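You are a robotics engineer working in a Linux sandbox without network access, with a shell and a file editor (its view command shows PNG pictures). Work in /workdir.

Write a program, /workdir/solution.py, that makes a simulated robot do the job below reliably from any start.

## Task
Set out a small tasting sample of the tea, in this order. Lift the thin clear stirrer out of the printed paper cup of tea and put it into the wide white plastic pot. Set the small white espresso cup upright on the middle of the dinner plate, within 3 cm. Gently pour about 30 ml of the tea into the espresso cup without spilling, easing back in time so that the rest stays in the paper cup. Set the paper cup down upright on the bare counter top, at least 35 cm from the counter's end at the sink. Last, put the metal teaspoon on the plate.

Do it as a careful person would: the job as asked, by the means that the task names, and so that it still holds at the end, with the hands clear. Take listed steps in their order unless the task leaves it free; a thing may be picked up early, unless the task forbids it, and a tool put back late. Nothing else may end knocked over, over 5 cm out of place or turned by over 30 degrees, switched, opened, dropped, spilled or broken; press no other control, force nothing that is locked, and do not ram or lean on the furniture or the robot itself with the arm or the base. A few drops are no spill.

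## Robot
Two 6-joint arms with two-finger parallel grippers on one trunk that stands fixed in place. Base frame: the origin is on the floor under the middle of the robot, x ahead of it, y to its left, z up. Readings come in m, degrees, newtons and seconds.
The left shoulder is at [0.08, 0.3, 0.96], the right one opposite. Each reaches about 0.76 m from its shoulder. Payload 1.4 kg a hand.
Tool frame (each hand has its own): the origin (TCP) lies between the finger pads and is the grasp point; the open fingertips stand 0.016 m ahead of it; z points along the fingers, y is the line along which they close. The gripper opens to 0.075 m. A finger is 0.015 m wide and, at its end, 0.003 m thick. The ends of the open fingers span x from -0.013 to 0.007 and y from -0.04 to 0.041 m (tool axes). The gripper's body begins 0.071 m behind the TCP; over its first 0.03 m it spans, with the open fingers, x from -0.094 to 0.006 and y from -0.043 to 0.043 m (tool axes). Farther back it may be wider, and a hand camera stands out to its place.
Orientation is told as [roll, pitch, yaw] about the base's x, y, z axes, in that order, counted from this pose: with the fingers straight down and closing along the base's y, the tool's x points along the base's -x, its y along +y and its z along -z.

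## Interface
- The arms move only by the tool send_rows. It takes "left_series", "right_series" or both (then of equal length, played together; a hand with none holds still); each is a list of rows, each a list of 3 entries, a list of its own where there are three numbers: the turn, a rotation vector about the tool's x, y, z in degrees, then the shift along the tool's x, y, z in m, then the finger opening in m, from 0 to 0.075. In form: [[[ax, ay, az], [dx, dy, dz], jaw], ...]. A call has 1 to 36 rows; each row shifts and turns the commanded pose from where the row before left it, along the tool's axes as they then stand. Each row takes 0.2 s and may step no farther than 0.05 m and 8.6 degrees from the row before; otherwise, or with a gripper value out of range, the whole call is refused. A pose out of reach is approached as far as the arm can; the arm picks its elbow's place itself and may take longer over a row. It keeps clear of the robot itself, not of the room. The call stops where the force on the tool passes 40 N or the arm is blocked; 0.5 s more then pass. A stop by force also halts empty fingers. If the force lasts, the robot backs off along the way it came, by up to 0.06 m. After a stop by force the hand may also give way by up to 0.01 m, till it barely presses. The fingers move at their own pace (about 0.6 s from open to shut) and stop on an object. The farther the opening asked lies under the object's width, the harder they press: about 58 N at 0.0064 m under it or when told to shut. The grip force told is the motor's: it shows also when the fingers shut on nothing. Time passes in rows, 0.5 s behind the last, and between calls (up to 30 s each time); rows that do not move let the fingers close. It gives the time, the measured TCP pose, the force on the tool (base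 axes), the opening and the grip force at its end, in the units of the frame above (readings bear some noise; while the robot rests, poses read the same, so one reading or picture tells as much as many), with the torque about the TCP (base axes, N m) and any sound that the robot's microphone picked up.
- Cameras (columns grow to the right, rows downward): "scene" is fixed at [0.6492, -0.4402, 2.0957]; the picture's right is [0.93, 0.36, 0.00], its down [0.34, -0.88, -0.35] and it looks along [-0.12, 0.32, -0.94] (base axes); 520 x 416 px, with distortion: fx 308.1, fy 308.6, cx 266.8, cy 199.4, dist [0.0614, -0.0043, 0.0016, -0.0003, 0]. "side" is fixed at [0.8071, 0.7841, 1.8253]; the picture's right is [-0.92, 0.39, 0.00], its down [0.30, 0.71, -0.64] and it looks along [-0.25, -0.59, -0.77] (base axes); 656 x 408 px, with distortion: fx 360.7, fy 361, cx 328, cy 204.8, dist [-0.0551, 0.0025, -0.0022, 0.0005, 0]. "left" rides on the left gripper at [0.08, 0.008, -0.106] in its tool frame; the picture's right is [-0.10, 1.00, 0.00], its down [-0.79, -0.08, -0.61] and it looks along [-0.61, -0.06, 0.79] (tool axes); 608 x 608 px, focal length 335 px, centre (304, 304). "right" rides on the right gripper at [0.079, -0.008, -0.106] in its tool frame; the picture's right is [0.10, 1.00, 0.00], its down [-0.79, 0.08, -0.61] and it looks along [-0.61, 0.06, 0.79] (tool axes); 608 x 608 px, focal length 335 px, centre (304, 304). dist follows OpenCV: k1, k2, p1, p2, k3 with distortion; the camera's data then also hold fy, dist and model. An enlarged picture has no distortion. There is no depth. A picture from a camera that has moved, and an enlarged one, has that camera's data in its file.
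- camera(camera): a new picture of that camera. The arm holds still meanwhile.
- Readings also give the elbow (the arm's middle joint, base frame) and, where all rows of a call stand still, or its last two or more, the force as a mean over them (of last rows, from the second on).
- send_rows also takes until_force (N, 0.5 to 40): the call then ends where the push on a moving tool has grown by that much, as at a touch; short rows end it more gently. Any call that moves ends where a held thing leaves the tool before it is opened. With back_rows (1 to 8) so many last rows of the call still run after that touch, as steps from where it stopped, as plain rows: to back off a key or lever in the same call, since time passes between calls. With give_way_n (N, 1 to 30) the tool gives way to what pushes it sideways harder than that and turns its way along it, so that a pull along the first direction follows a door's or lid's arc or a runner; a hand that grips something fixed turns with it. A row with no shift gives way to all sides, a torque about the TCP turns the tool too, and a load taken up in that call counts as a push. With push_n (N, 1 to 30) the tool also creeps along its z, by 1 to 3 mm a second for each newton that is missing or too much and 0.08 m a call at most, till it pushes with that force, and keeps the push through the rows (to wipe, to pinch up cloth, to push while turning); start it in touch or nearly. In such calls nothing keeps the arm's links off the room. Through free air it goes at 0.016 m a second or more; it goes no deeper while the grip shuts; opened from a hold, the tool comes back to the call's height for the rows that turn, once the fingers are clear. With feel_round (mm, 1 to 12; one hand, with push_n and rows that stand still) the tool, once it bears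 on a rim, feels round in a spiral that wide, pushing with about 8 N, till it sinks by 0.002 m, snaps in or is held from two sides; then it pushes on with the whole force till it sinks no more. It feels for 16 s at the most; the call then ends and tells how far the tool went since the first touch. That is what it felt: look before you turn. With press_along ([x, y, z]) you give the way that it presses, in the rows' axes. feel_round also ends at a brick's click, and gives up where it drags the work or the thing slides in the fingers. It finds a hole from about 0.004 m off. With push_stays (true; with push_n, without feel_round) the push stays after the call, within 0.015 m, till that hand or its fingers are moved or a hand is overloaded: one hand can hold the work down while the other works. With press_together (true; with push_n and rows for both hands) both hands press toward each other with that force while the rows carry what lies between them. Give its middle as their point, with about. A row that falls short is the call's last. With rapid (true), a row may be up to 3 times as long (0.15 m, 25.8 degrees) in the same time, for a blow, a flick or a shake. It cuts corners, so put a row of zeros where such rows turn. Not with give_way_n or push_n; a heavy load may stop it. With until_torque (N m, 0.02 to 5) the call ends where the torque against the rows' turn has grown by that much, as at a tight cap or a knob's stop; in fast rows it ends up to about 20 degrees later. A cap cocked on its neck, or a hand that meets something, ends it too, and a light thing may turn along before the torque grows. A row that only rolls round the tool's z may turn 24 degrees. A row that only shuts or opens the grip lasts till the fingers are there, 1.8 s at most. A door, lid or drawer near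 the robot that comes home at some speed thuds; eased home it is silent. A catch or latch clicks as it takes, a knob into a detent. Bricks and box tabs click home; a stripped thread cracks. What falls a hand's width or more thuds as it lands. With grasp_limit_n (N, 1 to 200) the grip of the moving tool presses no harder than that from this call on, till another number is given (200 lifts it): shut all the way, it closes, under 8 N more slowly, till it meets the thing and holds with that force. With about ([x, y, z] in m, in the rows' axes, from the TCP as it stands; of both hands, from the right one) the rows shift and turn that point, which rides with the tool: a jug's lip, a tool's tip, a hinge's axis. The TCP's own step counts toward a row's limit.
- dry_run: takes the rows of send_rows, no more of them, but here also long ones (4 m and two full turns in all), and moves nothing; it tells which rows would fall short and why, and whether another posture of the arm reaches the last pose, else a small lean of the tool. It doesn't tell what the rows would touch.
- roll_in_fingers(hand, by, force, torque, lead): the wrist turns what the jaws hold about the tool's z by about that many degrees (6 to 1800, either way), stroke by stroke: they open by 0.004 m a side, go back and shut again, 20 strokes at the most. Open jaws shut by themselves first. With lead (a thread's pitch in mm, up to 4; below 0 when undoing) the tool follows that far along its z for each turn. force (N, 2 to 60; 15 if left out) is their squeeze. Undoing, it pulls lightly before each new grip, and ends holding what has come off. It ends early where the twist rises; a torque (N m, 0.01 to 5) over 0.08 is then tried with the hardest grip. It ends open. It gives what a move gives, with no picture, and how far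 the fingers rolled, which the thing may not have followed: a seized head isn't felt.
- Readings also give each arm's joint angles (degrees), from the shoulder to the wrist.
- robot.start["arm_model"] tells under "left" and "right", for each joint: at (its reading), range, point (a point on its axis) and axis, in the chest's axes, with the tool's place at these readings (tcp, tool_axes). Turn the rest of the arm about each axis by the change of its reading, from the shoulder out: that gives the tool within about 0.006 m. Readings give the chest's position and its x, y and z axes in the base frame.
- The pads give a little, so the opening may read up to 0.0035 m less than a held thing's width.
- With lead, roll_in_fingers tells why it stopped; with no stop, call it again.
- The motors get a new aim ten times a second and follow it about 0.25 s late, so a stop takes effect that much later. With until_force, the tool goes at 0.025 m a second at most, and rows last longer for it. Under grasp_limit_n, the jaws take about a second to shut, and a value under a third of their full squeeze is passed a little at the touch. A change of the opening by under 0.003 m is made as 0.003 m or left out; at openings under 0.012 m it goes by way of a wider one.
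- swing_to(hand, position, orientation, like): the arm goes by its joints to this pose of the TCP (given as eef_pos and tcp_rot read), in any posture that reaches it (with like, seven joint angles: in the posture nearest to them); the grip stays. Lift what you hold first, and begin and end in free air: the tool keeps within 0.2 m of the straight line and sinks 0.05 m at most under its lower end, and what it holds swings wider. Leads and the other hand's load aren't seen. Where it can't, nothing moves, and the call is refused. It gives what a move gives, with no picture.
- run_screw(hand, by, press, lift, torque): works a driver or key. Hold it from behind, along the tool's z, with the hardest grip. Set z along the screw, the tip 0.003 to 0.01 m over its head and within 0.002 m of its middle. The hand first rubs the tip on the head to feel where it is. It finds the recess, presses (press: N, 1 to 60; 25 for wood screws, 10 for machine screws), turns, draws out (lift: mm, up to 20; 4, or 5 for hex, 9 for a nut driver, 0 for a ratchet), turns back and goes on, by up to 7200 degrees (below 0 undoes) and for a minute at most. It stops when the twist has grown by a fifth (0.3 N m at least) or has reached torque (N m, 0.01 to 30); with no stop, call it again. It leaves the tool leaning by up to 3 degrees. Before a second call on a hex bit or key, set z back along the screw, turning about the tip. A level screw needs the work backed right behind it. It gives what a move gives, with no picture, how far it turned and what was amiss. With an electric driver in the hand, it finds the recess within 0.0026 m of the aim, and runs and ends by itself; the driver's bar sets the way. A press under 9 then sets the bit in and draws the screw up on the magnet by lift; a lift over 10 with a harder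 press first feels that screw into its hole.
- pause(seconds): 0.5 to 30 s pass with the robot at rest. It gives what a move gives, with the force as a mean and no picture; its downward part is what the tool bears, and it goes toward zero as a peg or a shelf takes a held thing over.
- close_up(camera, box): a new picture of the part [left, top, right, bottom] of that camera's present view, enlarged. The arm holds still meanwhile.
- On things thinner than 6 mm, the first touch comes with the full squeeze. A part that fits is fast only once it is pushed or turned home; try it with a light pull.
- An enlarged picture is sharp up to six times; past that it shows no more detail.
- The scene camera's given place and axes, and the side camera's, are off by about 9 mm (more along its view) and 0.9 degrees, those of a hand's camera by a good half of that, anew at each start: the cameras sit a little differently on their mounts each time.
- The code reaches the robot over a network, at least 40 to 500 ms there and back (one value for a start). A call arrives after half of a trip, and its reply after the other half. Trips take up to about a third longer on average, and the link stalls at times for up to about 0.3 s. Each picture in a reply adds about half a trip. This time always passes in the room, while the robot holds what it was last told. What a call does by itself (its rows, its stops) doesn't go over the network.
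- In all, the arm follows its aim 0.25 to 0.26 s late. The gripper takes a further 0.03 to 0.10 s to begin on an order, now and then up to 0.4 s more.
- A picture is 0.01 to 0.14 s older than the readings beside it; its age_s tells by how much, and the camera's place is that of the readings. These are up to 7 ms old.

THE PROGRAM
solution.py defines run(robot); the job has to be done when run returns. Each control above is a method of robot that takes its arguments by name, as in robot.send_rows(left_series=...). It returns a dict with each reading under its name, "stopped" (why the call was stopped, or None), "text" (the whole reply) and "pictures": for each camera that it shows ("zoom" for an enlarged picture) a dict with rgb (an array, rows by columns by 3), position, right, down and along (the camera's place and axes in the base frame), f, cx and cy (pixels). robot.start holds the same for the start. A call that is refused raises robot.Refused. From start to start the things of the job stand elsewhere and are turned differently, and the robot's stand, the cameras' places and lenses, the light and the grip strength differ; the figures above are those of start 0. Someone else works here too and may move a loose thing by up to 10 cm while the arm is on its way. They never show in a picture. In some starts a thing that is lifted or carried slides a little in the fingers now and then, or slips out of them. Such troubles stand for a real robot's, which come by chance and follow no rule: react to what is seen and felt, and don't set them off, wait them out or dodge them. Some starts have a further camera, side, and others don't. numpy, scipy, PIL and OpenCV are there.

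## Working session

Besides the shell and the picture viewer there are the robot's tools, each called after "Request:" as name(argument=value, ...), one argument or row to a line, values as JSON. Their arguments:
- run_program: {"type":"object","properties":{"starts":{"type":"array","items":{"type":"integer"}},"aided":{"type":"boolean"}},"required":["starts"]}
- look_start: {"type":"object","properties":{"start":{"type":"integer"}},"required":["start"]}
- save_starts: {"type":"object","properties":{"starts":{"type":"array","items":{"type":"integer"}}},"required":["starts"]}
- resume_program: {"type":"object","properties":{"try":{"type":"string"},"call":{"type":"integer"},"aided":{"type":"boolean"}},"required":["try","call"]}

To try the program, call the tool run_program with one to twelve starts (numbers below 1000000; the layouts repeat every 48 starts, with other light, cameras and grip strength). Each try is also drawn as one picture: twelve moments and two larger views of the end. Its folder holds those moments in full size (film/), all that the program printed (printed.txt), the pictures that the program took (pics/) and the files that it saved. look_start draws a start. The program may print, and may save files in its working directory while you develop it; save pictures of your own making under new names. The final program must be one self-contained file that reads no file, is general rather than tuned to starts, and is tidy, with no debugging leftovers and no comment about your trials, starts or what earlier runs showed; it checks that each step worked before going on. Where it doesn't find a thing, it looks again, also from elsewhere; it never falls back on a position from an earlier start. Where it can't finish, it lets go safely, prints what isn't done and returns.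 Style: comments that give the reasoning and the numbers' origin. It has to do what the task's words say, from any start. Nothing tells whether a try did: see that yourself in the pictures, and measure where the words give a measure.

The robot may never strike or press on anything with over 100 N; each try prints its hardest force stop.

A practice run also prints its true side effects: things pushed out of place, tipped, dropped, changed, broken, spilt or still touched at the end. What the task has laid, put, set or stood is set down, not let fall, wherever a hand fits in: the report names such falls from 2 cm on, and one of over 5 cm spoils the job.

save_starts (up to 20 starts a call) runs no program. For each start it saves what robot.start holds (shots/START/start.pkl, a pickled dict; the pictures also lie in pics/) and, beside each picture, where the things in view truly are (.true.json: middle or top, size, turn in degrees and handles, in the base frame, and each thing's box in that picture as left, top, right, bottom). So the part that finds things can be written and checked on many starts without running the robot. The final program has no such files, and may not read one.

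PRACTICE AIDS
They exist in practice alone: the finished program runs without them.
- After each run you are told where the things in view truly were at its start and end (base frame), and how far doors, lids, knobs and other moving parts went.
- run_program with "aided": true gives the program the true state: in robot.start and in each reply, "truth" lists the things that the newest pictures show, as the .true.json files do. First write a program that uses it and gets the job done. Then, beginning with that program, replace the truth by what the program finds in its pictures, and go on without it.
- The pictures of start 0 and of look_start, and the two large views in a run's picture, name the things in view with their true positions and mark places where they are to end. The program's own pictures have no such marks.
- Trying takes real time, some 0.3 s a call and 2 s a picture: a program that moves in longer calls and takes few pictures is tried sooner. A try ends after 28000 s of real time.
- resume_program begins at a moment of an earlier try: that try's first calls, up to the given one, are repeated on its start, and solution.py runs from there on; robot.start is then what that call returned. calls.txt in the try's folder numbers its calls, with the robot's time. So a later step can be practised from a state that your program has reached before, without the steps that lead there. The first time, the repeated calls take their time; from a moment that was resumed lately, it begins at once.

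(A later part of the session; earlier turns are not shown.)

View /workdir/pics/m.jpg

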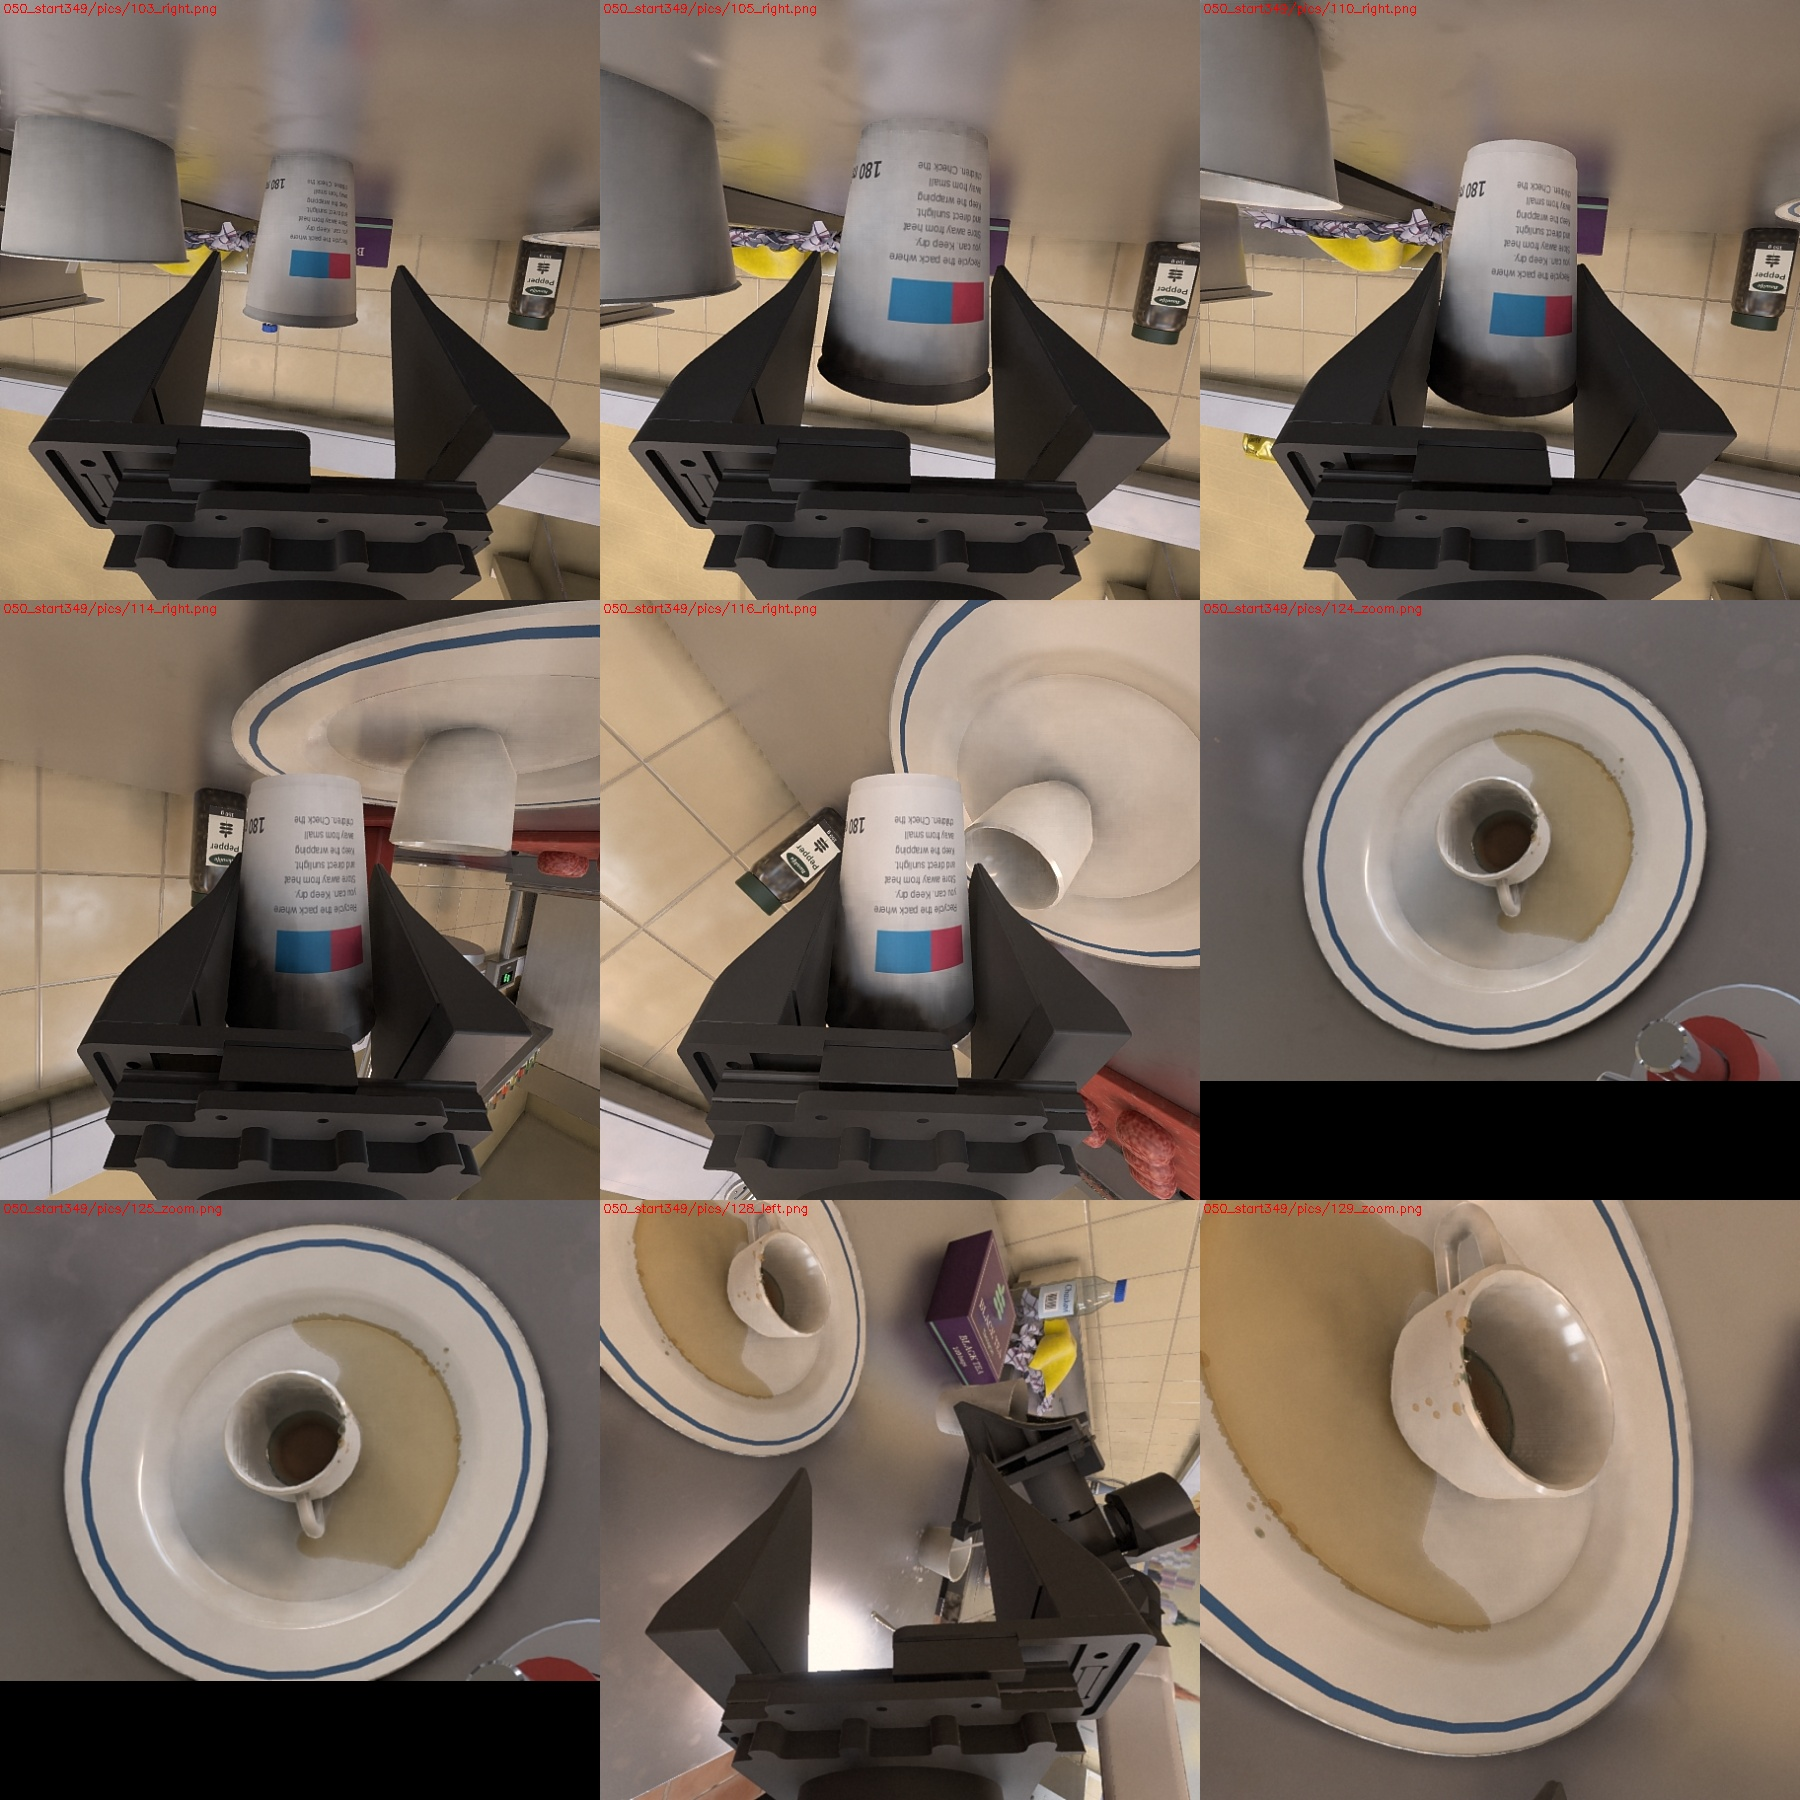

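```bash
cd /workdir; cat src/c_arm.py
```

```text
# ---------------------------------------------------------------------------- the arms
# Link sizes are those of robot.start["arm_model"], reduced to a closed form: a turntable, three
# parallel hinges and a wrist whose last two axes meet.
SHOULDER_OUT, UPPER_ARM, FOREARM, FOREARM_BEND, WRIST_LINK = 0.02, 0.2639, 0.2522, 13.78, 0.074
WRIST = np.array([-0.044, 0.0, -0.1663])   # where the last two axes meet, in the tool's frame
CAMERA, CAMERA_AXES = np.array([0.08, 0.0, -0.106]), np.array([[0, 1, 0], [-0.79, 0, -0.61], [-0.61, 0, 0.79]])
LINK_RADIUS, OPEN = 0.04, 0.075
# By how many degrees each joint's command has to lead for it to turn down, and up: its friction
# and its sag, as command less reading with the hand over the counter. The shoulder's band is worth 17 mm.
LEAD = np.array([[-0.25, -1.5, -0.5, -1.4, -0.5, -0.55], [0.3, 0.1, 0.5, -0.4, 0.7, 0.4]])

# The hand as balls (x, y, z, radius) in the tool's frame, from side views of it. A finger's y
# counts from its pad. The hand's camera is a 2 cm cube on a rod and hangs lowest when the fingers point ahead.
FINGER_BALLS = np.array([
    [0.005, 0.001, 0.014, 0.002], [-0.004, 0.001, 0.014, 0.002], [0.003, 0.003, -0.002, 0.004],
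    [-0.014, 0.003, 0.0, 0.004], [0.0, 0.006, -0.02, 0.007], [-0.026, 0.006, -0.02, 0.007],
    [-0.004, 0.012, -0.048, 0.012], [-0.035, 0.012, -0.046, 0.012], [-0.06, 0.012, -0.056, 0.011],
    [-0.082, 0.012, -0.061, 0.01]])
BODY_BALLS = np.array(
    [[x, y, -0.083, 0.016] for x in (-0.008, -0.044, -0.08) for y in (-0.032, 0, 0.032)]
    + [[-0.044, 0, -0.125, 0.033], [-0.044, 0, -0.166, 0.042], [0.092, 0, -0.122, 0.016]]
    + [[x, 0, -0.126, 0.008] for x in (0.0, 0.025, 0.05, 0.07)])

# A finger's silhouette in the hand's camera: outer edge, tip, inner edge.
FINGER_EDGE = np.array([[0.007, 0.0197, -0.04], [0.007, 0.0076, -0.011], [0.007, 0.0027, 0.016],
                        [0.007, 0.0001, 0.016], [-0.006, 0.0001, 0.0157], [-0.031, 0.0009, -0.015],
                        [-0.0433, 0.0017, -0.03]])
FINGER_BASE = np.array([[x, y, -0.062] for x in (0.008, -0.06) for y in (0.0, 0.027)])
PALM = np.array([[x, y, z] for x in (0.008, -0.09) for y in (-0.066, 0.066) for z in (-0.063, -0.09)])


def both_fingers(points, opening):
    out = points + np.eye(points.shape[1])[1] * opening / 2
    return out, out * (1 - 2 * np.eye(points.shape[1])[1])


def straight(start, end, count=12):
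    """Poses along a straight line and an even turn, both ends included."""
    share = np.linspace(0, 1, count)[:, None]
    spin = rotvec_of(start[:3, :3].T @ end[:3, :3])
    return rigid(start[:3, :3] @ turn(share * spin), start[:3, 3] + share * (end[:3, 3] - start[:3, 3]))


def backed(poses, back, up):
    """Tool poses drawn back level, against the way that the fingers point, and raised."""
    ahead = (poses[..., :3, 2] - 0.2 * poses[..., :3, 0]) * [1, 1, 0]   # x tells when the fingers point down
    return shifted(poses, up * UP - back * unit(ahead))


Sighting = namedtuple("Sighting", "fits shares")


class Misreading:
    """How the arms truly lie against their readings, as a Kalman filter's mean and covariance.

    A shift (m) and a turn of the trunk in the map and an offset for each joint (degrees) account
    for all postures to 1.5 mm and 0.3 degrees. The shift is mostly the scene camera's own error.
    """
    SPREAD = np.array([0.02, 0.02, 0.004, 0.7, 0.9, 0.9] + [0.6, 0.7, 0.8, 2.5, 2.5, 2.5] * 2)
    # From look to look; no weight takes up the turntable's play.
    DRIFT = np.array([0.002, 0.002, 0.001, 0.05, 0.05, 0.05] + [0.3, 0.1, 0.15, 0.3, 0.3, 0.3] * 2)
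    CHEST = np.array([0.0, 0.0, 0.96])

    def __init__(self):
        self.mean, self.doubt = 0 * self.SPREAD, np.diag(self.SPREAD ** 2)

    def trunk(self, error):
        return rigid(turn(np.radians(error[..., 3:6])), error[..., :3] + self.CHEST) @ rigid(place=-self.CHEST)

    def widen(self):
        """After a look that found nothing, the belief itself may be at fault."""
        self.doubt += np.diag((0.25 * self.SPREAD) ** 2)


class Arm:
    """One arm. Its poses are told as they truly are, in the frame of the map."""

    def __init__(self, cell, side):
        self.cell, self.side = cell, side
        self.sign = 1 if side == "right" else -1
        model, chest = cell.robot.start["arm_model"][side], cell.robot.start["chest position"]
        self.root = np.array([*model["point"][0][:2], model["point"][1][2]]) + chest
        self.limits = np.delete(model["range"], 2, axis=0)   # the third entry is no joint
        self.error = cell.misreading
        self.own = np.arange(6) + (6 if side == "right" else 12)   # its joints' entries there
        self.calibrated = False
        self.mount = None          # correction of the camera's place on the hand, once measured
        self.command = self.reading()
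        self.jaw = OPEN
        self.exit = None           # how far back and up it has to go to be clear of a thing
        self.load = None           # the thing held,
        self.grip = None           # and its pose in the tool's frame

    # -- where it is

    def told(self, what):
        return self.cell.readings[f"{self.side}_{what}"]

    def reading(self):
        angles = Rotation.from_euler("xyz", self.told("tcp_rot"), degrees=True)
        return rigid(angles.as_matrix() @ FINGERS_DOWN, self.told("eef_pos"))

    def from_readings(self, poses, error=None):
        error = self.error.mean if error is None else error
        return self.error.trunk(error) @ self.forward(self.inverse(poses)[0] + error[..., self.own])

    def to_readings(self, poses):
        return self.forward(self.solve(poses)[0])

    @property
    def pose(self):
        return self.from_readings(self.reading())

    def azimuth_of(self, place):
        return bearing(place - self.root)

    # -- kinematics

    def solve(self, poses):
        """Joint readings, and the slack: the least of degrees to a joint's end and millimetres to full stretch."""
        joints, slack = self.inverse(np.linalg.inv(self.error.trunk(self.error.mean)) @ poses)
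        joints = joints - self.error.mean[self.own]
        return joints, np.minimum(slack, np.minimum(joints - self.limits[:, 0], self.limits[:, 1] - joints).min(-1))

    def inverse(self, poses):
        """The same for a faultless arm whose joints have no ends."""
        wrist = poses[..., :3, 3] + poses[..., :3, :3] @ WRIST - self.root
        swing = bearing(wrist)
        axes = about(2, -swing) @ poses[..., :3, :3]
        sideways = np.degrees(np.arcsin(np.clip(axes[..., 1, 2], -1, 1)))
        dip = np.degrees(np.arctan2(-axes[..., 0, 2], -axes[..., 2, 2]))
        rest = np.swapaxes(about(1, dip) @ about(0, sideways) @ FINGERS_DOWN, -1, -2) @ axes
        out = np.hypot(wrist[..., 0], wrist[..., 1]) - SHOULDER_OUT + WRIST_LINK * np.sin(np.radians(dip))
        high = wrist[..., 2] + WRIST_LINK * np.cos(np.radians(dip))
        span = np.hypot(out, high)
        bend = np.arccos(np.clip((span ** 2 - UPPER_ARM ** 2 - FOREARM ** 2) / (2 * UPPER_ARM * FOREARM), -1, 1))
        shoulder = np.degrees(np.arctan2(out, high)
                              - np.arctan2(FOREARM * np.sin(bend), UPPER_ARM + FOREARM * np.cos(bend)))
        elbow = np.degrees(bend) + FOREARM_BEND
        joints = np.stack([self.sign * swing, shoulder, elbow, dip + 180 - shoulder - elbow,
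                           90 - self.sign * sideways, self.sign * bearing(rest[..., :, 0])], -1)
        # Near the turntable's axis, and with the wrist bent far aside, small moves need fast joints.
        return joints, np.minimum.reduce([1000 * (UPPER_ARM + FOREARM - span), 72 - np.abs(sideways),
                                          1000 * (np.hypot(wrist[..., 0], wrist[..., 1]) - 0.13)])

    def skeleton(self, joints):
        """Shoulder, elbow, end of the forearm and wrist (... x 4 x 3) of that faultless arm."""
        lean = np.radians(np.cumsum(joints[..., 1:4], -1) - [0, FOREARM_BEND, 0])
        lengths = np.array([UPPER_ARM, FOREARM, WRIST_LINK])
        out, high = (np.insert(np.cumsum(lengths * f(lean), -1), 0, 0, axis=-1) for f in (np.sin, np.cos))
        radial = heading(self.sign * joints[..., :1])
        return self.root + (out + SHOULDER_OUT)[..., None] * radial + high[..., None] * UP

    def forward(self, joints):
        axes = (about(2, self.sign * joints[..., 0]) @ about(1, joints[..., 1:4].sum(-1) - 180)
                @ about(0, self.sign * (90 - joints[..., 4])) @ FINGERS_DOWN @ about(2, self.sign * joints[..., 5]))
        return rigid(axes, self.skeleton(joints)[..., 3, :] - axes @ WRIST)

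    def around(self, start, end, count=16):
        """A path that is straight as seen from the turntable; it keeps an upright load upright."""
        swings = np.linspace(*(self.azimuth_of(p[:3, 3]) for p in (start, end)), count)
        table = rigid(about(2, swings), self.root)
        return table @ straight(np.linalg.inv(table[0]) @ start, np.linalg.inv(table[-1]) @ end, count)

    def by_joints(self, start, end, count=16):
        path = self.from_readings(self.forward(np.linspace(self.solve(start)[0], self.solve(end)[0], count)))
        return np.concatenate([start[None], path[1:-1], end[None]])

    def facing(self, azimuth, radius, height, pitch):
        """A tool pose that points straight away from the turntable."""
        return rigid(pointing(azimuth, pitch), self.root * [1, 1, 0] + radius * heading(azimuth) + height * UP)

    def balls(self, poses, opening, grips=None, load=None):
        """Balls (... x n x 4) that stand for the hand, its load and the arm's links at these poses."""
        own = np.vstack([*both_fingers(FINGER_BALLS, opening), BODY_BALLS])
        bones = self.skeleton(self.solve(poses)[0]) + self.error.mean[:3]
        links = [bones[..., k, :] + share * (bones[..., k + 1, :] - bones[..., k, :])
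                 for k, count in enumerate((5, 5, 2)) for share in np.arange(count) / count]
        middles, radii = [carry(poses, own[:, :3]), np.stack(links, -2)], [own[:, 3], [LINK_RADIUS] * len(links)]
        if grips is not None:
            hull = (load or self.load).hull
            middles, radii = middles + [carry(poses @ grips, hull)], radii + [[0.001] * len(hull)]
        middles = np.concatenate(middles, -2)
        return np.concatenate([middles, np.concatenate(radii)[:, None] + 0 * middles[..., :1]], -1)

    # -- moving

    def send(self, commands, **options):
        """Plays poses, told as readings, one to a row; returns why it stopped, or None."""
        for first in range(0, len(commands), 36):   # the most rows that a call takes
            chain = np.concatenate([self.command[None], commands[first:first + 36]])
            steps = np.linalg.inv(chain[:-1]) @ chain[1:]
            rows = [[np.degrees(rotvec_of(s[:3, :3])).tolist(), s[:3, 3].tolist(), self.jaw] for s in steps]
            reply = self.cell.call("send_rows", **{f"{self.side}_series": rows}, **options)
            self.command = chain[-1]
            # The joints' give explains 2 cm and 3 degrees; beyond that the robot has dropped the rest of its aim.
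            reached = self.reading()
            short = shift_between(self.command, reached) > 0.035 or turn_between(self.command, reached) > 6
            if reply["stopped"] or short or "out of reach" in reply["text"]:
                self.command = reached
                return reply["stopped"] or "out of reach"
        return None

    def follow(self, path, speed, spin, keep_lag):
        """Runs along a path that begins at the tool, easing in and out, at up to m/s and degrees/s."""
        path = self.to_readings(path)
        spins = rotvec_of(np.swapaxes(path[:-1, :3, :3], 1, 2) @ path[1:, :3, :3])
        moves = np.diff(path[:, :3, 3], axis=0)
        joint_moves = np.abs(np.diff(self.inverse(path)[0], axis=0)).max(1)
        seconds = np.maximum.reduce([np.linalg.norm(moves, axis=1) / speed, joint_moves / 45,
                                     np.degrees(np.linalg.norm(spins, axis=1)) / spin]) + 1e-6
        clock = np.r_[0, np.cumsum(seconds)]
        count = int(np.ceil(clock[-1] / 0.2)) + 2   # a row takes 0.2 s; the first and last two are slower
        pace = np.minimum(np.minimum(np.arange(1, count + 1), np.arange(count, 0, -1)) / 3, 1)
        pace = np.minimum(pace * max(1, clock[-1] / 0.2 / pace.sum()), 1)
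        at = np.interp(np.cumsum(pace) / pace.sum() * clock[-1], clock, np.arange(len(path)))
        k = np.minimum(at.astype(int), len(moves) - 1)
        part = (at - k)[:, None]
        poses = rigid(path[k, :3, :3] @ turn(part * spins[k]), path[k, :3, 3] + part * moves[k])
        return self.send(self.leading(poses, keep_lag))

    def leading(self, poses, keep_lag):
        """Commands that bring the soft joints to these readings: each runs ahead of its joint,
        the way that it turns. A lag beyond the usual fades out, unless it is to be kept."""
        joints = self.inverse(np.concatenate([self.reading()[None], poses]))[0]
        lead, commands = self.inverse(self.command)[0] - joints[0], [self.command]
        excess = np.array([np.minimum(lead - LEAD[0], 0), np.maximum(lead - LEAD[1], 0)])
        for aim, step, left in zip(joints[1:], np.diff(joints, axis=0), np.linspace(1, keep_lag, len(joints))[1:]):
            lead = np.clip(lead + 4 * step, *(LEAD + left * excess))
            command = self.forward(np.clip(aim + lead, *self.limits.T))
            # A row may step 0.05 m and 8.6 degrees.
            rows = max(shift_between(command, commands[-1]) / 0.049, turn_between(command, commands[-1]) / 8.5)
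            commands.extend(straight(commands[-1], command, int(rows) + 2)[1:])
        return np.array(commands[1:])

    def go(self, path, speed, spin, keep_lag=False):
        """A move that has to get through."""
        stopped = self.follow(path, speed, spin, keep_lag)
        if self.load is not None:
            if not self.holding():
                raise Trouble(f"the {self.load.name} has slipped out of the fingers")
            self.firm_up()
        if stopped and stopped != "out of reach":
            raise Trouble(f"the {self.side} arm was stopped: {stopped}")

    def slide(self, goal, speed=0.08, spin=25.0, keep_lag=False):
        self.go(straight(self.pose, goal), speed, spin, keep_lag)

    def touch_down(self, goal):
        """Comes down on the goal and feels for the surface: there the tool stops following its command."""
        self.slide(goal, 0.04)
        heights = [self.pose[2, 3]]
        for _ in range(8):
            self.slide(shifted(self.pose, -0.004 * UP), keep_lag=True)
            heights.append(self.pose[2, 3])
            # Friction alone can swallow a step or two, so a stall well above the goal has to last.
            steps = 1 if heights[-1] < goal[2, 3] + 0.003 else 3
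            if len(heights) > steps and heights[-1 - steps] - heights[-1] < 0.0015 * steps:
                return
        raise Trouble(f"the {self.side} hand finds nothing under it")

    def settle(self, goal, within=0.002, tries=3):
        """Works the command against the joints' friction till the tool is at the goal."""
        for _ in range(tries):
            if shift_between(self.pose, goal) < within and turn_between(self.pose, goal) < 1.4:
                return
            self.slide(goal, keep_lag=True)

    def set_jaw(self, opening, **options):
        self.jaw = float(opening)
        self.send(self.command[None], **options)
        return self.told("gripper_width")

    def holding(self):
        """Whether the fingers still feel their load. The robot may report it lost when the grip has
        merely slackened, so that is no reason to open them."""
        low, high = self.load.widths
        return low < self.told("gripper_width") < high and self.told("gripper_force") > 3

    def firm_up(self):
        """A yielding cup that has slid sits narrower between the pads and presses less.
        The jaws' least step, 3 mm, wins back 4 N; two such steps will not dent it."""
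        if self.load.give and self.told("gripper_force") < 10.5 and self.jaw > self.load.shut - 0.005:
            self.set_jaw(self.jaw - 0.0032)

    # -- looking

    def picture(self, box=None):
        """A picture of the hand's camera, or a part of it enlarged, told in the tool's frame."""
        if box is None:
            view = View(self.cell.call("camera", camera=self.side)["pictures"][self.side])
        else:
            view = View(self.cell.call("close_up", camera=self.side, box=box)["pictures"]["zoom"])
        view = view.moved(np.linalg.inv(self.reading()))
        if self.mount is None:
            self.mount = self.measure_mount(view)
        return view.moved(self.mount).without(PALM)

    def past_fingers(self, view):
        """Such a picture told in the map, with the fingers and their load masked."""
        hulls = list(both_fingers(np.vstack([FINGER_EDGE, FINGER_BASE]), self.told("gripper_width")))
        if self.load is not None:
            hulls.append(carry(self.grip, self.load.hull))
        return view.without(*hulls).moved(self.pose)

    def close_up(self, view, place, across=0.2):
        """Such a picture anew, enlarged to this much around the place, down to 0.4 mm a pixel."""
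        span = view.focal[0] * max(across, 0.0004 * view.size[1]) / np.linalg.norm(place - view.eye)
        return self.past_fingers(self.picture(view.box(view.project(place), max(1, view.size[1] / span))))

    def measure_mount(self, view):
        """The camera sits up to 1 cm beside its given place and 2 cm before or behind it.
        The fingers in its picture tell where."""
        points, along = polyline(FINGER_EDGE, [20, 12, 4, 8, 14, 10])
        outline = np.vstack(both_fingers(points, self.told("gripper_width"))), np.vstack(both_fingers(along, 0))
        shifts = box_of_shifts(view, 0.014, 0.001, 0.03, 0.002)
        start = np.r_[shifts[edge_match(view, edge_field(view, 1.2), outline, shifts).argmax()], 0, 0, 0]
        x, found, *_ = fit(view, lambda x: placed(outline, rigid(turn(x[3:]), x[:3])), start, [0.008] * 6, (4, 3, 2, 2))
        if found.mean() < 0.8:
            raise Trouble(f"the {self.side} camera does not show its fingers")
        return np.linalg.inv(rigid(turn(x[3:]), x[:3]))

    def sight(self, view, anchor=None):
        """Learns how the arm truly lies by laying the map's things on a picture of its camera.

        All but the anchor may stand 2 mm off their places. Nothing is learnt unless the anchor fits,
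        or with none in view the whole. Tells that, and the share of its edges that each thing in view shows.
        """
        view, reading, pose, error = self.past_fingers(view), self.reading(), self.pose, self.error
        things = [anchor] * (anchor is not None) + [t for t in self.cell.landmarks() if t is not anchor]
        outlines = [self.in_sight(view, t, things) for t in things]
        owner = np.concatenate([np.full(len(o[0]), k) for k, o in enumerate(outlines)])
        points, along = join(outlines)
        if len(points) < 25:
            return Sighting(False, {})
        # The picture tells the tool's pose only: six blends of the errors, each of unit spread.
        doubt = error.doubt + np.diag(error.DRIFT ** 2 * np.isin(np.arange(18), np.r_[:6, self.own]))
        root = np.linalg.cholesky(doubt)
        moves = self.from_readings(reading, error.mean + 0.01 * root.T) - pose
        blends = root @ np.linalg.svd(moves.reshape(18, 16))[0][:, :6]

        def outline_at(x):
            off = np.pad(np.resize(x[6:], (len(things), 2)), ((0, 0), (0, 1))) * [[t is not anchor] for t in things]
            true = self.from_readings(reading, error.mean + blends @ x[:6])
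            return placed((points + 0.002 * off[owner], along), pose @ np.linalg.inv(true))

        start = np.pad(rough_fit(view, outline_at, np.ones(6)), (0, 2 * len(things)))
        x, found, seen, left = fit(view, outline_at, start, np.ones(len(start)), (4, 3, 2, 2))
        shares = {t: found[owner == k].sum() / seen[owner == k].sum()
                  for k, t in enumerate(things) if seen[owner == k].sum() >= 25}
        fits = shares[anchor] > anchor.likely if anchor in shares else found.sum() > 0.6 * max(seen.sum(), 150)
        fits = fits and np.linalg.norm(x[:6]) < 5
        self.cell.note("sight", self, view, outline_at(x), things[0], (fits, shares, x), self.from_readings(reading, error.mean + blends @ x[:6]))  # DEBUG
        if fits:
            error.mean = error.mean + blends @ x[:6]
            error.doubt = doubt - blends @ (np.eye(6) - left[:6, :6]) @ blends.T
            self.calibrated = True
        return Sighting(fits, shares)

    @staticmethod
    def in_sight(view, thing, things):
        """The part of a thing's outline that neither the hand nor a nearer vessel hides."""
        def distance(t):
            return np.linalg.norm(t.place - view.eye)

        nearer = [carry(t.pose, t.hull) for t in things if isinstance(t, Vessel) and t is not thing
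                  and (distance(t) < distance(thing) or not isinstance(thing, Vessel))]
        points, along = thing.edges(view.eye)
        shows = sample(view.without(*nearer).clear, view.project(points)) > 0.99
        shows &= (points - view.eye) @ view.axes[2] > 0.02
        return points[shows], along[shows]

    def check_grip(self, view):
        """Measures how the held vessel sits in the fingers; returns whether it was seen there."""
        points, along = self.load.edges(view.eye, self.grip)
        outline = points * [1, 1 - self.load.give * self.told("gripper_force"), 1], along

        def slip(x):
            return rigid(turn(x[3:]), x[:3])

        def fitted(start, spread):
            x, found, seen, _ = fit(view, lambda x: placed(outline, slip(x)), start, spread, (4, 3, 2, 2))
            return found.sum() / max(seen.sum(), 20), x

        share, x = fitted(np.zeros(6), [0.002, 0.002, 0.002, 0.03, 0.03, 0.03])
        if share < 0.7:
            # Between the pads it mostly slides and swings about their common axis; a knock can also roll it.
            slides = np.stack(combinations(range(-12, 13), range(-2, 3), range(-5, 6)), 1) * [0.0015, 0.002, 0.003]
            field, tries = edge_field(view, 1.5), []
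            for swing, roll in np.radians(combinations(np.arange(-21, 22, 3), [-6, 0, 6])).T:
                match = edge_match(view, field, placed(outline, rigid(turn([0, swing, roll]))), slides)
                match -= 0.03 * ((slides ** 2).sum(1) / 0.015 ** 2 + (swing / 0.3) ** 2 + (roll / 0.15) ** 2)
                tries.append((match.max(), *slides[match.argmax()], 0, swing, roll))
            slid = fitted(max(tries)[1:], [0.008, 0.003, 0.008, 0.03, 0.15, 0.06])
            if slid[0] > share + 0.08:
                share, x = slid
        self.cell.note("grip", self, view, placed(outline, slip(x)), self.load, share, slip(x))  # DEBUG
        if share > self.load.likely:
            self.grip = slip(x) @ self.grip
        return share > self.load.likely
```

```bash
cd /workdir; cat src/a_vision.py
```

```text
"""Sets out a tasting sample of tea: stirrer into the pot, espresso cup onto the plate, 30 ml poured,
paper cup set aside, teaspoon onto the plate.

Seeing    Each thing is a small model whose edges are laid on a picture; the share of them that is
          found tells whether it is there. The scene camera makes a map of the counter from these.
Reaching  The arms' readings are degrees off, so before a hand meets a thing, its own camera lays the
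          map on its picture and learns how the arm truly lies. That also shows if the thing has moved.
Planning  A grasp is chosen together with what has to follow from it, for reach and for clearance.
Pouring   The tea's level and the cup's shape give the tilt. It is poured in stages, and after each
          the other hand's camera reads how much has arrived.
Checking  The map is renewed after every attempt, and the first step that it shows undone comes next.
"""
import copy
from collections import Counter, namedtuple
from contextlib import suppress
from functools import partial

import cv2
import numpy as np
from scipy.spatial.transform import Rotation

# ---------------------------------------------------------------------------- geometry
# Lengths are in metres, angles in degrees. A pose is a 4 x 4 matrix; most functions
# also take stacks of them, so that thousands of candidates are weighed at once.

UP = np.array([0.0, 0.0, 1.0])
COUNTER = 0.85                              # height of the counter top over the floor
FINGERS_DOWN = np.diag([-1.0, 1.0, -1.0])   # the tool's axes at roll = pitch = yaw = 0


class Trouble(Exception):
    """A step went wrong in a way that a fresh look and another attempt may mend."""


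def unit(v):
    return v / np.linalg.norm(v, axis=-1, keepdims=True)


def turn(rotvec):
    """Rotation matrices from rotation vectors in radians."""
    rotvec = np.asarray(rotvec, float)
    return Rotation.from_rotvec(rotvec.reshape(-1, 3)).as_matrix().reshape(rotvec.shape + (3,))


def rotvec_of(matrix):
    return Rotation.from_matrix(matrix.reshape(-1, 3, 3)).as_rotvec().reshape(matrix.shape[:-1])


def about(axis, degrees):
    """Rotation matrices about the x (0), y (1) or z (2) axis."""
    return turn(np.radians(degrees)[..., None] * np.eye(3)[axis])


def heading(degrees):
    a = np.radians(degrees)
    return np.stack([np.cos(a), np.sin(a), 0 * a], -1)


def bearing(v):
    return np.degrees(np.arctan2(v[..., 1], v[..., 0]))


def rigid(rotation=np.eye(3), place=np.zeros(3)):
    place = np.asarray(place, float)
    pose = np.zeros(np.broadcast_shapes(rotation.shape[:-2], place.shape[:-1]) + (4, 4))
    pose[..., :3, :3], pose[..., :3, 3], pose[..., 3, 3] = rotation, place, 1
    return pose


def shifted(pose, by):
    return rigid(pose[..., :3, :3], pose[..., :3, 3] + by)


def carry(pose, points):
    """Points (n x 3) of a pose's own frame in the frame that the pose is told in."""
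    return points @ np.swapaxes(pose[..., :3, :3], -1, -2) + pose[..., None, :3, 3]


def pointing(azimuth, pitch):
    """Tool axes with the fingers `pitch` under the horizontal and closing level."""
    return about(2, azimuth) @ about(1, np.asarray(pitch) - 90.0) @ FINGERS_DOWN


def tilt_of(pose):
    return np.degrees(np.arccos(np.clip(pose[..., 2, 2], -1, 1)))


def shift_between(a, b):
    return np.linalg.norm(a[..., :3, 3] - b[..., :3, 3], axis=-1)


def turn_between(a, b):
    return np.degrees(np.linalg.norm(rotvec_of(a[:3, :3].T @ b[:3, :3])))


def combinations(*choices):
    """Every combination of the choices, as one flat array for each."""
    return [g.ravel() for g in np.meshgrid(*[np.asarray(c, float) for c in choices], indexing="ij")]


# ---------------------------------------------------------------------------- pictures

class View:
    """A picture with its camera. `clear` is zero where the picture is not to be used."""

    def __init__(self, picture):
        self.rgb = picture["rgb"]
        self.size = np.array(self.rgb.shape[1::-1])
        self.eye = np.asarray(picture["position"], float)
        self.axes = np.array([picture["right"], picture["down"], picture["along"]], float)
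        self.focal = np.array([picture["f"], picture.get("fy", picture["f"])], float)
        self.centre = np.array([picture["cx"], picture["cy"]], float) - 0.5   # to pixel indices
        self.dist = picture.get("dist")
        lab = cv2.cvtColor(self.rgb.astype(np.float32) / 255, cv2.COLOR_RGB2Lab)
        self.lab = cv2.GaussianBlur(lab, (0, 0), 0.8)
        self.clear = np.ones(self.rgb.shape[:2], np.float32)

    def moved(self, pose):
        """The same picture with its camera told in another frame."""
        other = copy.copy(self)
        other.eye = pose[:3, :3] @ self.eye + pose[:3, 3]
        other.axes = self.axes @ pose[:3, :3].T
        return other

    def project(self, points):
        c = (points - self.eye) @ self.axes.T
        xy = np.clip(c[..., :2] / np.maximum(c[..., 2:], 1e-4), -3, 3)
        if self.dist is not None:
            k1, k2, p1, p2, k3 = self.dist
            x, y = xy[..., 0], xy[..., 1]
            r2 = np.minimum(x * x + y * y, 2)
            k = 1 + r2 * (k1 + r2 * (k2 + r2 * k3))
            xy = np.stack([x * k + 2 * p1 * x * y + p2 * (r2 + 2 * x * x),
                           y * k + 2 * p2 * x * y + p1 * (r2 + 2 * y * y)], -1)
        return xy * self.focal + self.centre

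    def on_level(self, px, height):
        """Where the rays through these pixels of an undistorted picture meet a level plane."""
        rays = np.insert((px - self.centre) / self.focal, 2, 1, axis=-1) @ self.axes
        return self.eye + rays * (height - self.eye[2]) / rays[..., 2:]

    def box(self, middle, zoom):
        """The part of the picture around a pixel that is to be enlarged so many times."""
        half = self.size / zoom / 2
        middle = np.clip(middle, half, self.size - half)
        return np.r_[middle - half, middle + half].round().astype(int).tolist()

    def without(self, *hulls, rim=3):
        """The same picture with the convex hull of each point set, plus `rim` pixels, masked."""
        other = copy.copy(self)
        other.clear = self.clear.copy()
        for points in hulls:
            points = points[(points - self.eye) @ self.axes[2] > 0.01]
            if len(points) > 2:
                hull = cv2.convexHull(self.project(points).round().astype(np.int32))
                cv2.fillConvexPoly(other.clear, hull, 0)
                cv2.polylines(other.clear, [hull], True, 0, 2 * rim + 1)
        return other


def sample(image, px):
    """Bilinear values of the image at pixel places (... x n x 2); zero outside it."""
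    rows = px.reshape(-1, px.shape[-2], 2).astype(np.float32)
    step = 30000   # cv2.remap takes under 32768 rows
    out = [cv2.remap(image, rows[k:k + step], None, cv2.INTER_LINEAR) for k in range(0, len(rows), step)]
    return np.concatenate(out).reshape(px.shape[:-1] + image.shape[2:])


# An outline is a pair of arrays: points, and the direction of the edge at each of them.

def join(outlines):
    return tuple(np.concatenate(part) for part in zip(*outlines))


def placed(outline, pose):
    return carry(pose, outline[0]), outline[1] @ np.swapaxes(pose[..., :3, :3], -1, -2)


def circle(radius, height, count):
    radial = heading((np.arange(count) + 0.5) * 360 / count)
    return radius * radial + height * UP, np.cross(UP, radial)


def polyline(corners, counts):
    parts = []
    for a, b, n in zip(corners[:-1], corners[1:], counts):
        share = (np.arange(n)[:, None] + 0.5) / n
        parts.append((a + share * (b - a), unit(b - a) + 0 * share))
    return join(parts)


def band(line, half_width, eye):
    """The two edges of a thin rod along the outline `line`, as seen from `eye`."""
    points, along = line
    side = half_width * unit(np.cross(along, eye - points))
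    return np.concatenate([points + side, points - side], -2), np.concatenate([along, along], -2)


def pixel_normals(view, outline):
    px = view.project(outline[0])
    along = unit(view.project(outline[0] + 1e-4 * outline[1]) - px + 1e-12)
    return px, along[..., ::-1] * [1, -1]


def doubled(v):
    """Directions as doubled angles, so that light-on-dark and dark-on-light edges agree."""
    return np.stack([v[..., 0] ** 2 - v[..., 1] ** 2, 2 * v[..., 0] * v[..., 1]], -1)


def edge_field(view, blur):
    """The edges' doubled directions. Their length saturates at about one Lab unit a pixel,
    so a faint true edge counts like a loud one."""
    lab = cv2.GaussianBlur(view.lab, (0, 0), blur)
    slope = np.stack([cv2.Sobel(lab, -1, dx, 1 - dx, scale=blur / 8) for dx in (1, 0)], -1)
    return doubled(slope).sum(2) * (view.clear / ((slope ** 2).sum((2, 3)) + 1.0))[..., None]


def agreement(view, field, outline):
    """How well each point of the outline lies on an edge that runs its way (-1 to 1)."""
    px, normal = pixel_normals(view, outline)
    return (sample(field, px) * doubled(normal)).sum(-1)


def edge_match(view, field, outline, shifts):
    """The mean agreement of the outline when moved by each of the (small) shifts."""
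    across = doubled(pixel_normals(view, outline)[1])
    scores = [(sample(field, view.project(outline[0] + part[:, None])) * across).sum(-1).mean(-1)
              for part in np.array_split(shifts, len(shifts) // 4000 + 1)]
    return np.concatenate(scores)


def nearest_edges(view, px, normal, reach):
    """Offset and weight of the likeliest edge within `reach` pixels across each outline point."""
    grid = px[:, None] + np.arange(-reach - 2, reach + 3.0)[:, None] * normal[:, None]
    side = 1.5 * normal[:, None, ::-1] * [1, -1]
    lab = sum(sample(view.lab, grid + k * side) for k in (-1, 0, 1)) / 3
    clear = np.minimum(sample(view.clear, grid + side), sample(view.clear, grid - side)) > 0.99
    step = np.linalg.norm(lab[:, 2:] - lab[:, :-2], axis=-1) / 2 * (clear[:, 2:] & clear[:, :-2])
    before, here, after = step[:, :-2], step[:, 1:-1], step[:, 2:]
    offsets = np.arange(-reach, reach + 1.0)
    worth = (here > before) * (here >= after) * (before > 0) * (after > 0) * here ** 2 / (here ** 2 + 1)
    best = np.argmax(worth * np.exp(-(offsets / reach) ** 2), axis=1)
    i = np.arange(len(px)), best
    fine = 0.5 * (before[i] - after[i]) / np.minimum(before[i] - 2 * here[i] + after[i], -1e-6)
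    seen = clear[:, reach + 2]
    return offsets[best] + np.clip(fine, -0.5, 0.5), worth[i] * seen, seen


Fit = namedtuple("Fit", "x found seen doubt")


def fit(view, outline_at, start, spread, reaches=(6, 4, 3, 2, 2)):
    """Finds the x, expected within about `spread` of zero, that lays outline_at(x) on the edges.

    Also tells how well each point found its edge (0 to 1), which points were in sight, and
    the covariance that is left, in units of the spread.
    """
    x, spread = np.array(start, float), np.asarray(spread, float)
    for reach in reaches:
        px, normal = pixel_normals(view, outline_at(x))
        offset, weight, seen = nearest_edges(view, px, normal, reach)
        slope = np.stack([((view.project(outline_at(x + d)[0]) - px) * normal).sum(1)
                          for d in 0.01 * np.diag(spread)], 1) / 0.01
        z = np.zeros(len(x))
        for _ in range(6):
            # Neighbouring points share their errors, so each counts as a quarter of a one-pixel reading.
            w = 0.25 * weight / (1 + ((offset - slope @ z) / (0.35 * reach)) ** 2) ** 2
            doubt = np.linalg.inv((slope.T * w) @ slope + np.eye(len(x)))
            z = doubt @ ((slope.T * w) @ offset - x / spread)
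        x = x + z * spread
    return Fit(x, weight * (np.abs(offset - slope @ z) < 1.5), seen, doubt)


def rough_fit(view, outline_at, spread):
    """A start for `fit`, sought over 3.5 times the spread.

    Only a few blends of the unknowns shift the outline by much. A lattice over those is tried,
    as coarse and blurred as need be, and then ever finer ones around its best points.
    """
    spread = np.asarray(spread, float)
    px, normal = pixel_normals(view, outline_at(0 * spread))
    motions = np.stack([view.project(outline_at(d)[0]) - px for d in 0.01 * np.diag(spread)]) / 0.01
    _, sizes, blends = np.linalg.svd((motions * normal).sum(-1).T / np.sqrt(len(px)), full_matrices=False)
    few = slice(None, None, len(px) // 200 + 1)
    px, across, motions = px[few], doubled(normal[few]), np.tensordot(blends, motions[:, few], 1)
    step = 1.3   # pixels
    while np.prod(2 * (3.5 * sizes // step) + 1) > 50000:
        step *= 1.15
    best, counts = np.zeros((1, len(sizes))), 3.5 * sizes // step
    while step > 0.9:
        lattice = np.stack(combinations(*[np.arange(-n, n + 1) * step / size for n, size in zip(counts, sizes)]), 1)
        tries, field = (best[:, None] + lattice).reshape(-1, len(sizes)), edge_field(view, 0.7 * step)
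        match = np.concatenate([np.tensordot(sample(field, px + np.tensordot(part, motions, 1)), across, 2)
                                for part in np.array_split(tries, len(tries) // 4000 + 1)]) / len(px)
        best = tries[np.argsort(0.003 * (tries ** 2).sum(1) - match)[:40]]
        step /= 2
        counts = (2 * sizes > step).astype(int)
    return best[0] @ blends * spread


def box_of_shifts(view, across, step, depth=0.0, depth_step=1.0):
    """Shifts on a grid in the camera's axes."""
    side = np.arange(-round(across / step), round(across / step) + 1) * step
    deep = np.arange(-round(depth / depth_step), round(depth / depth_step) + 1) * depth_step
    return np.stack(combinations(side, side, deep), 1) @ view.axes
```

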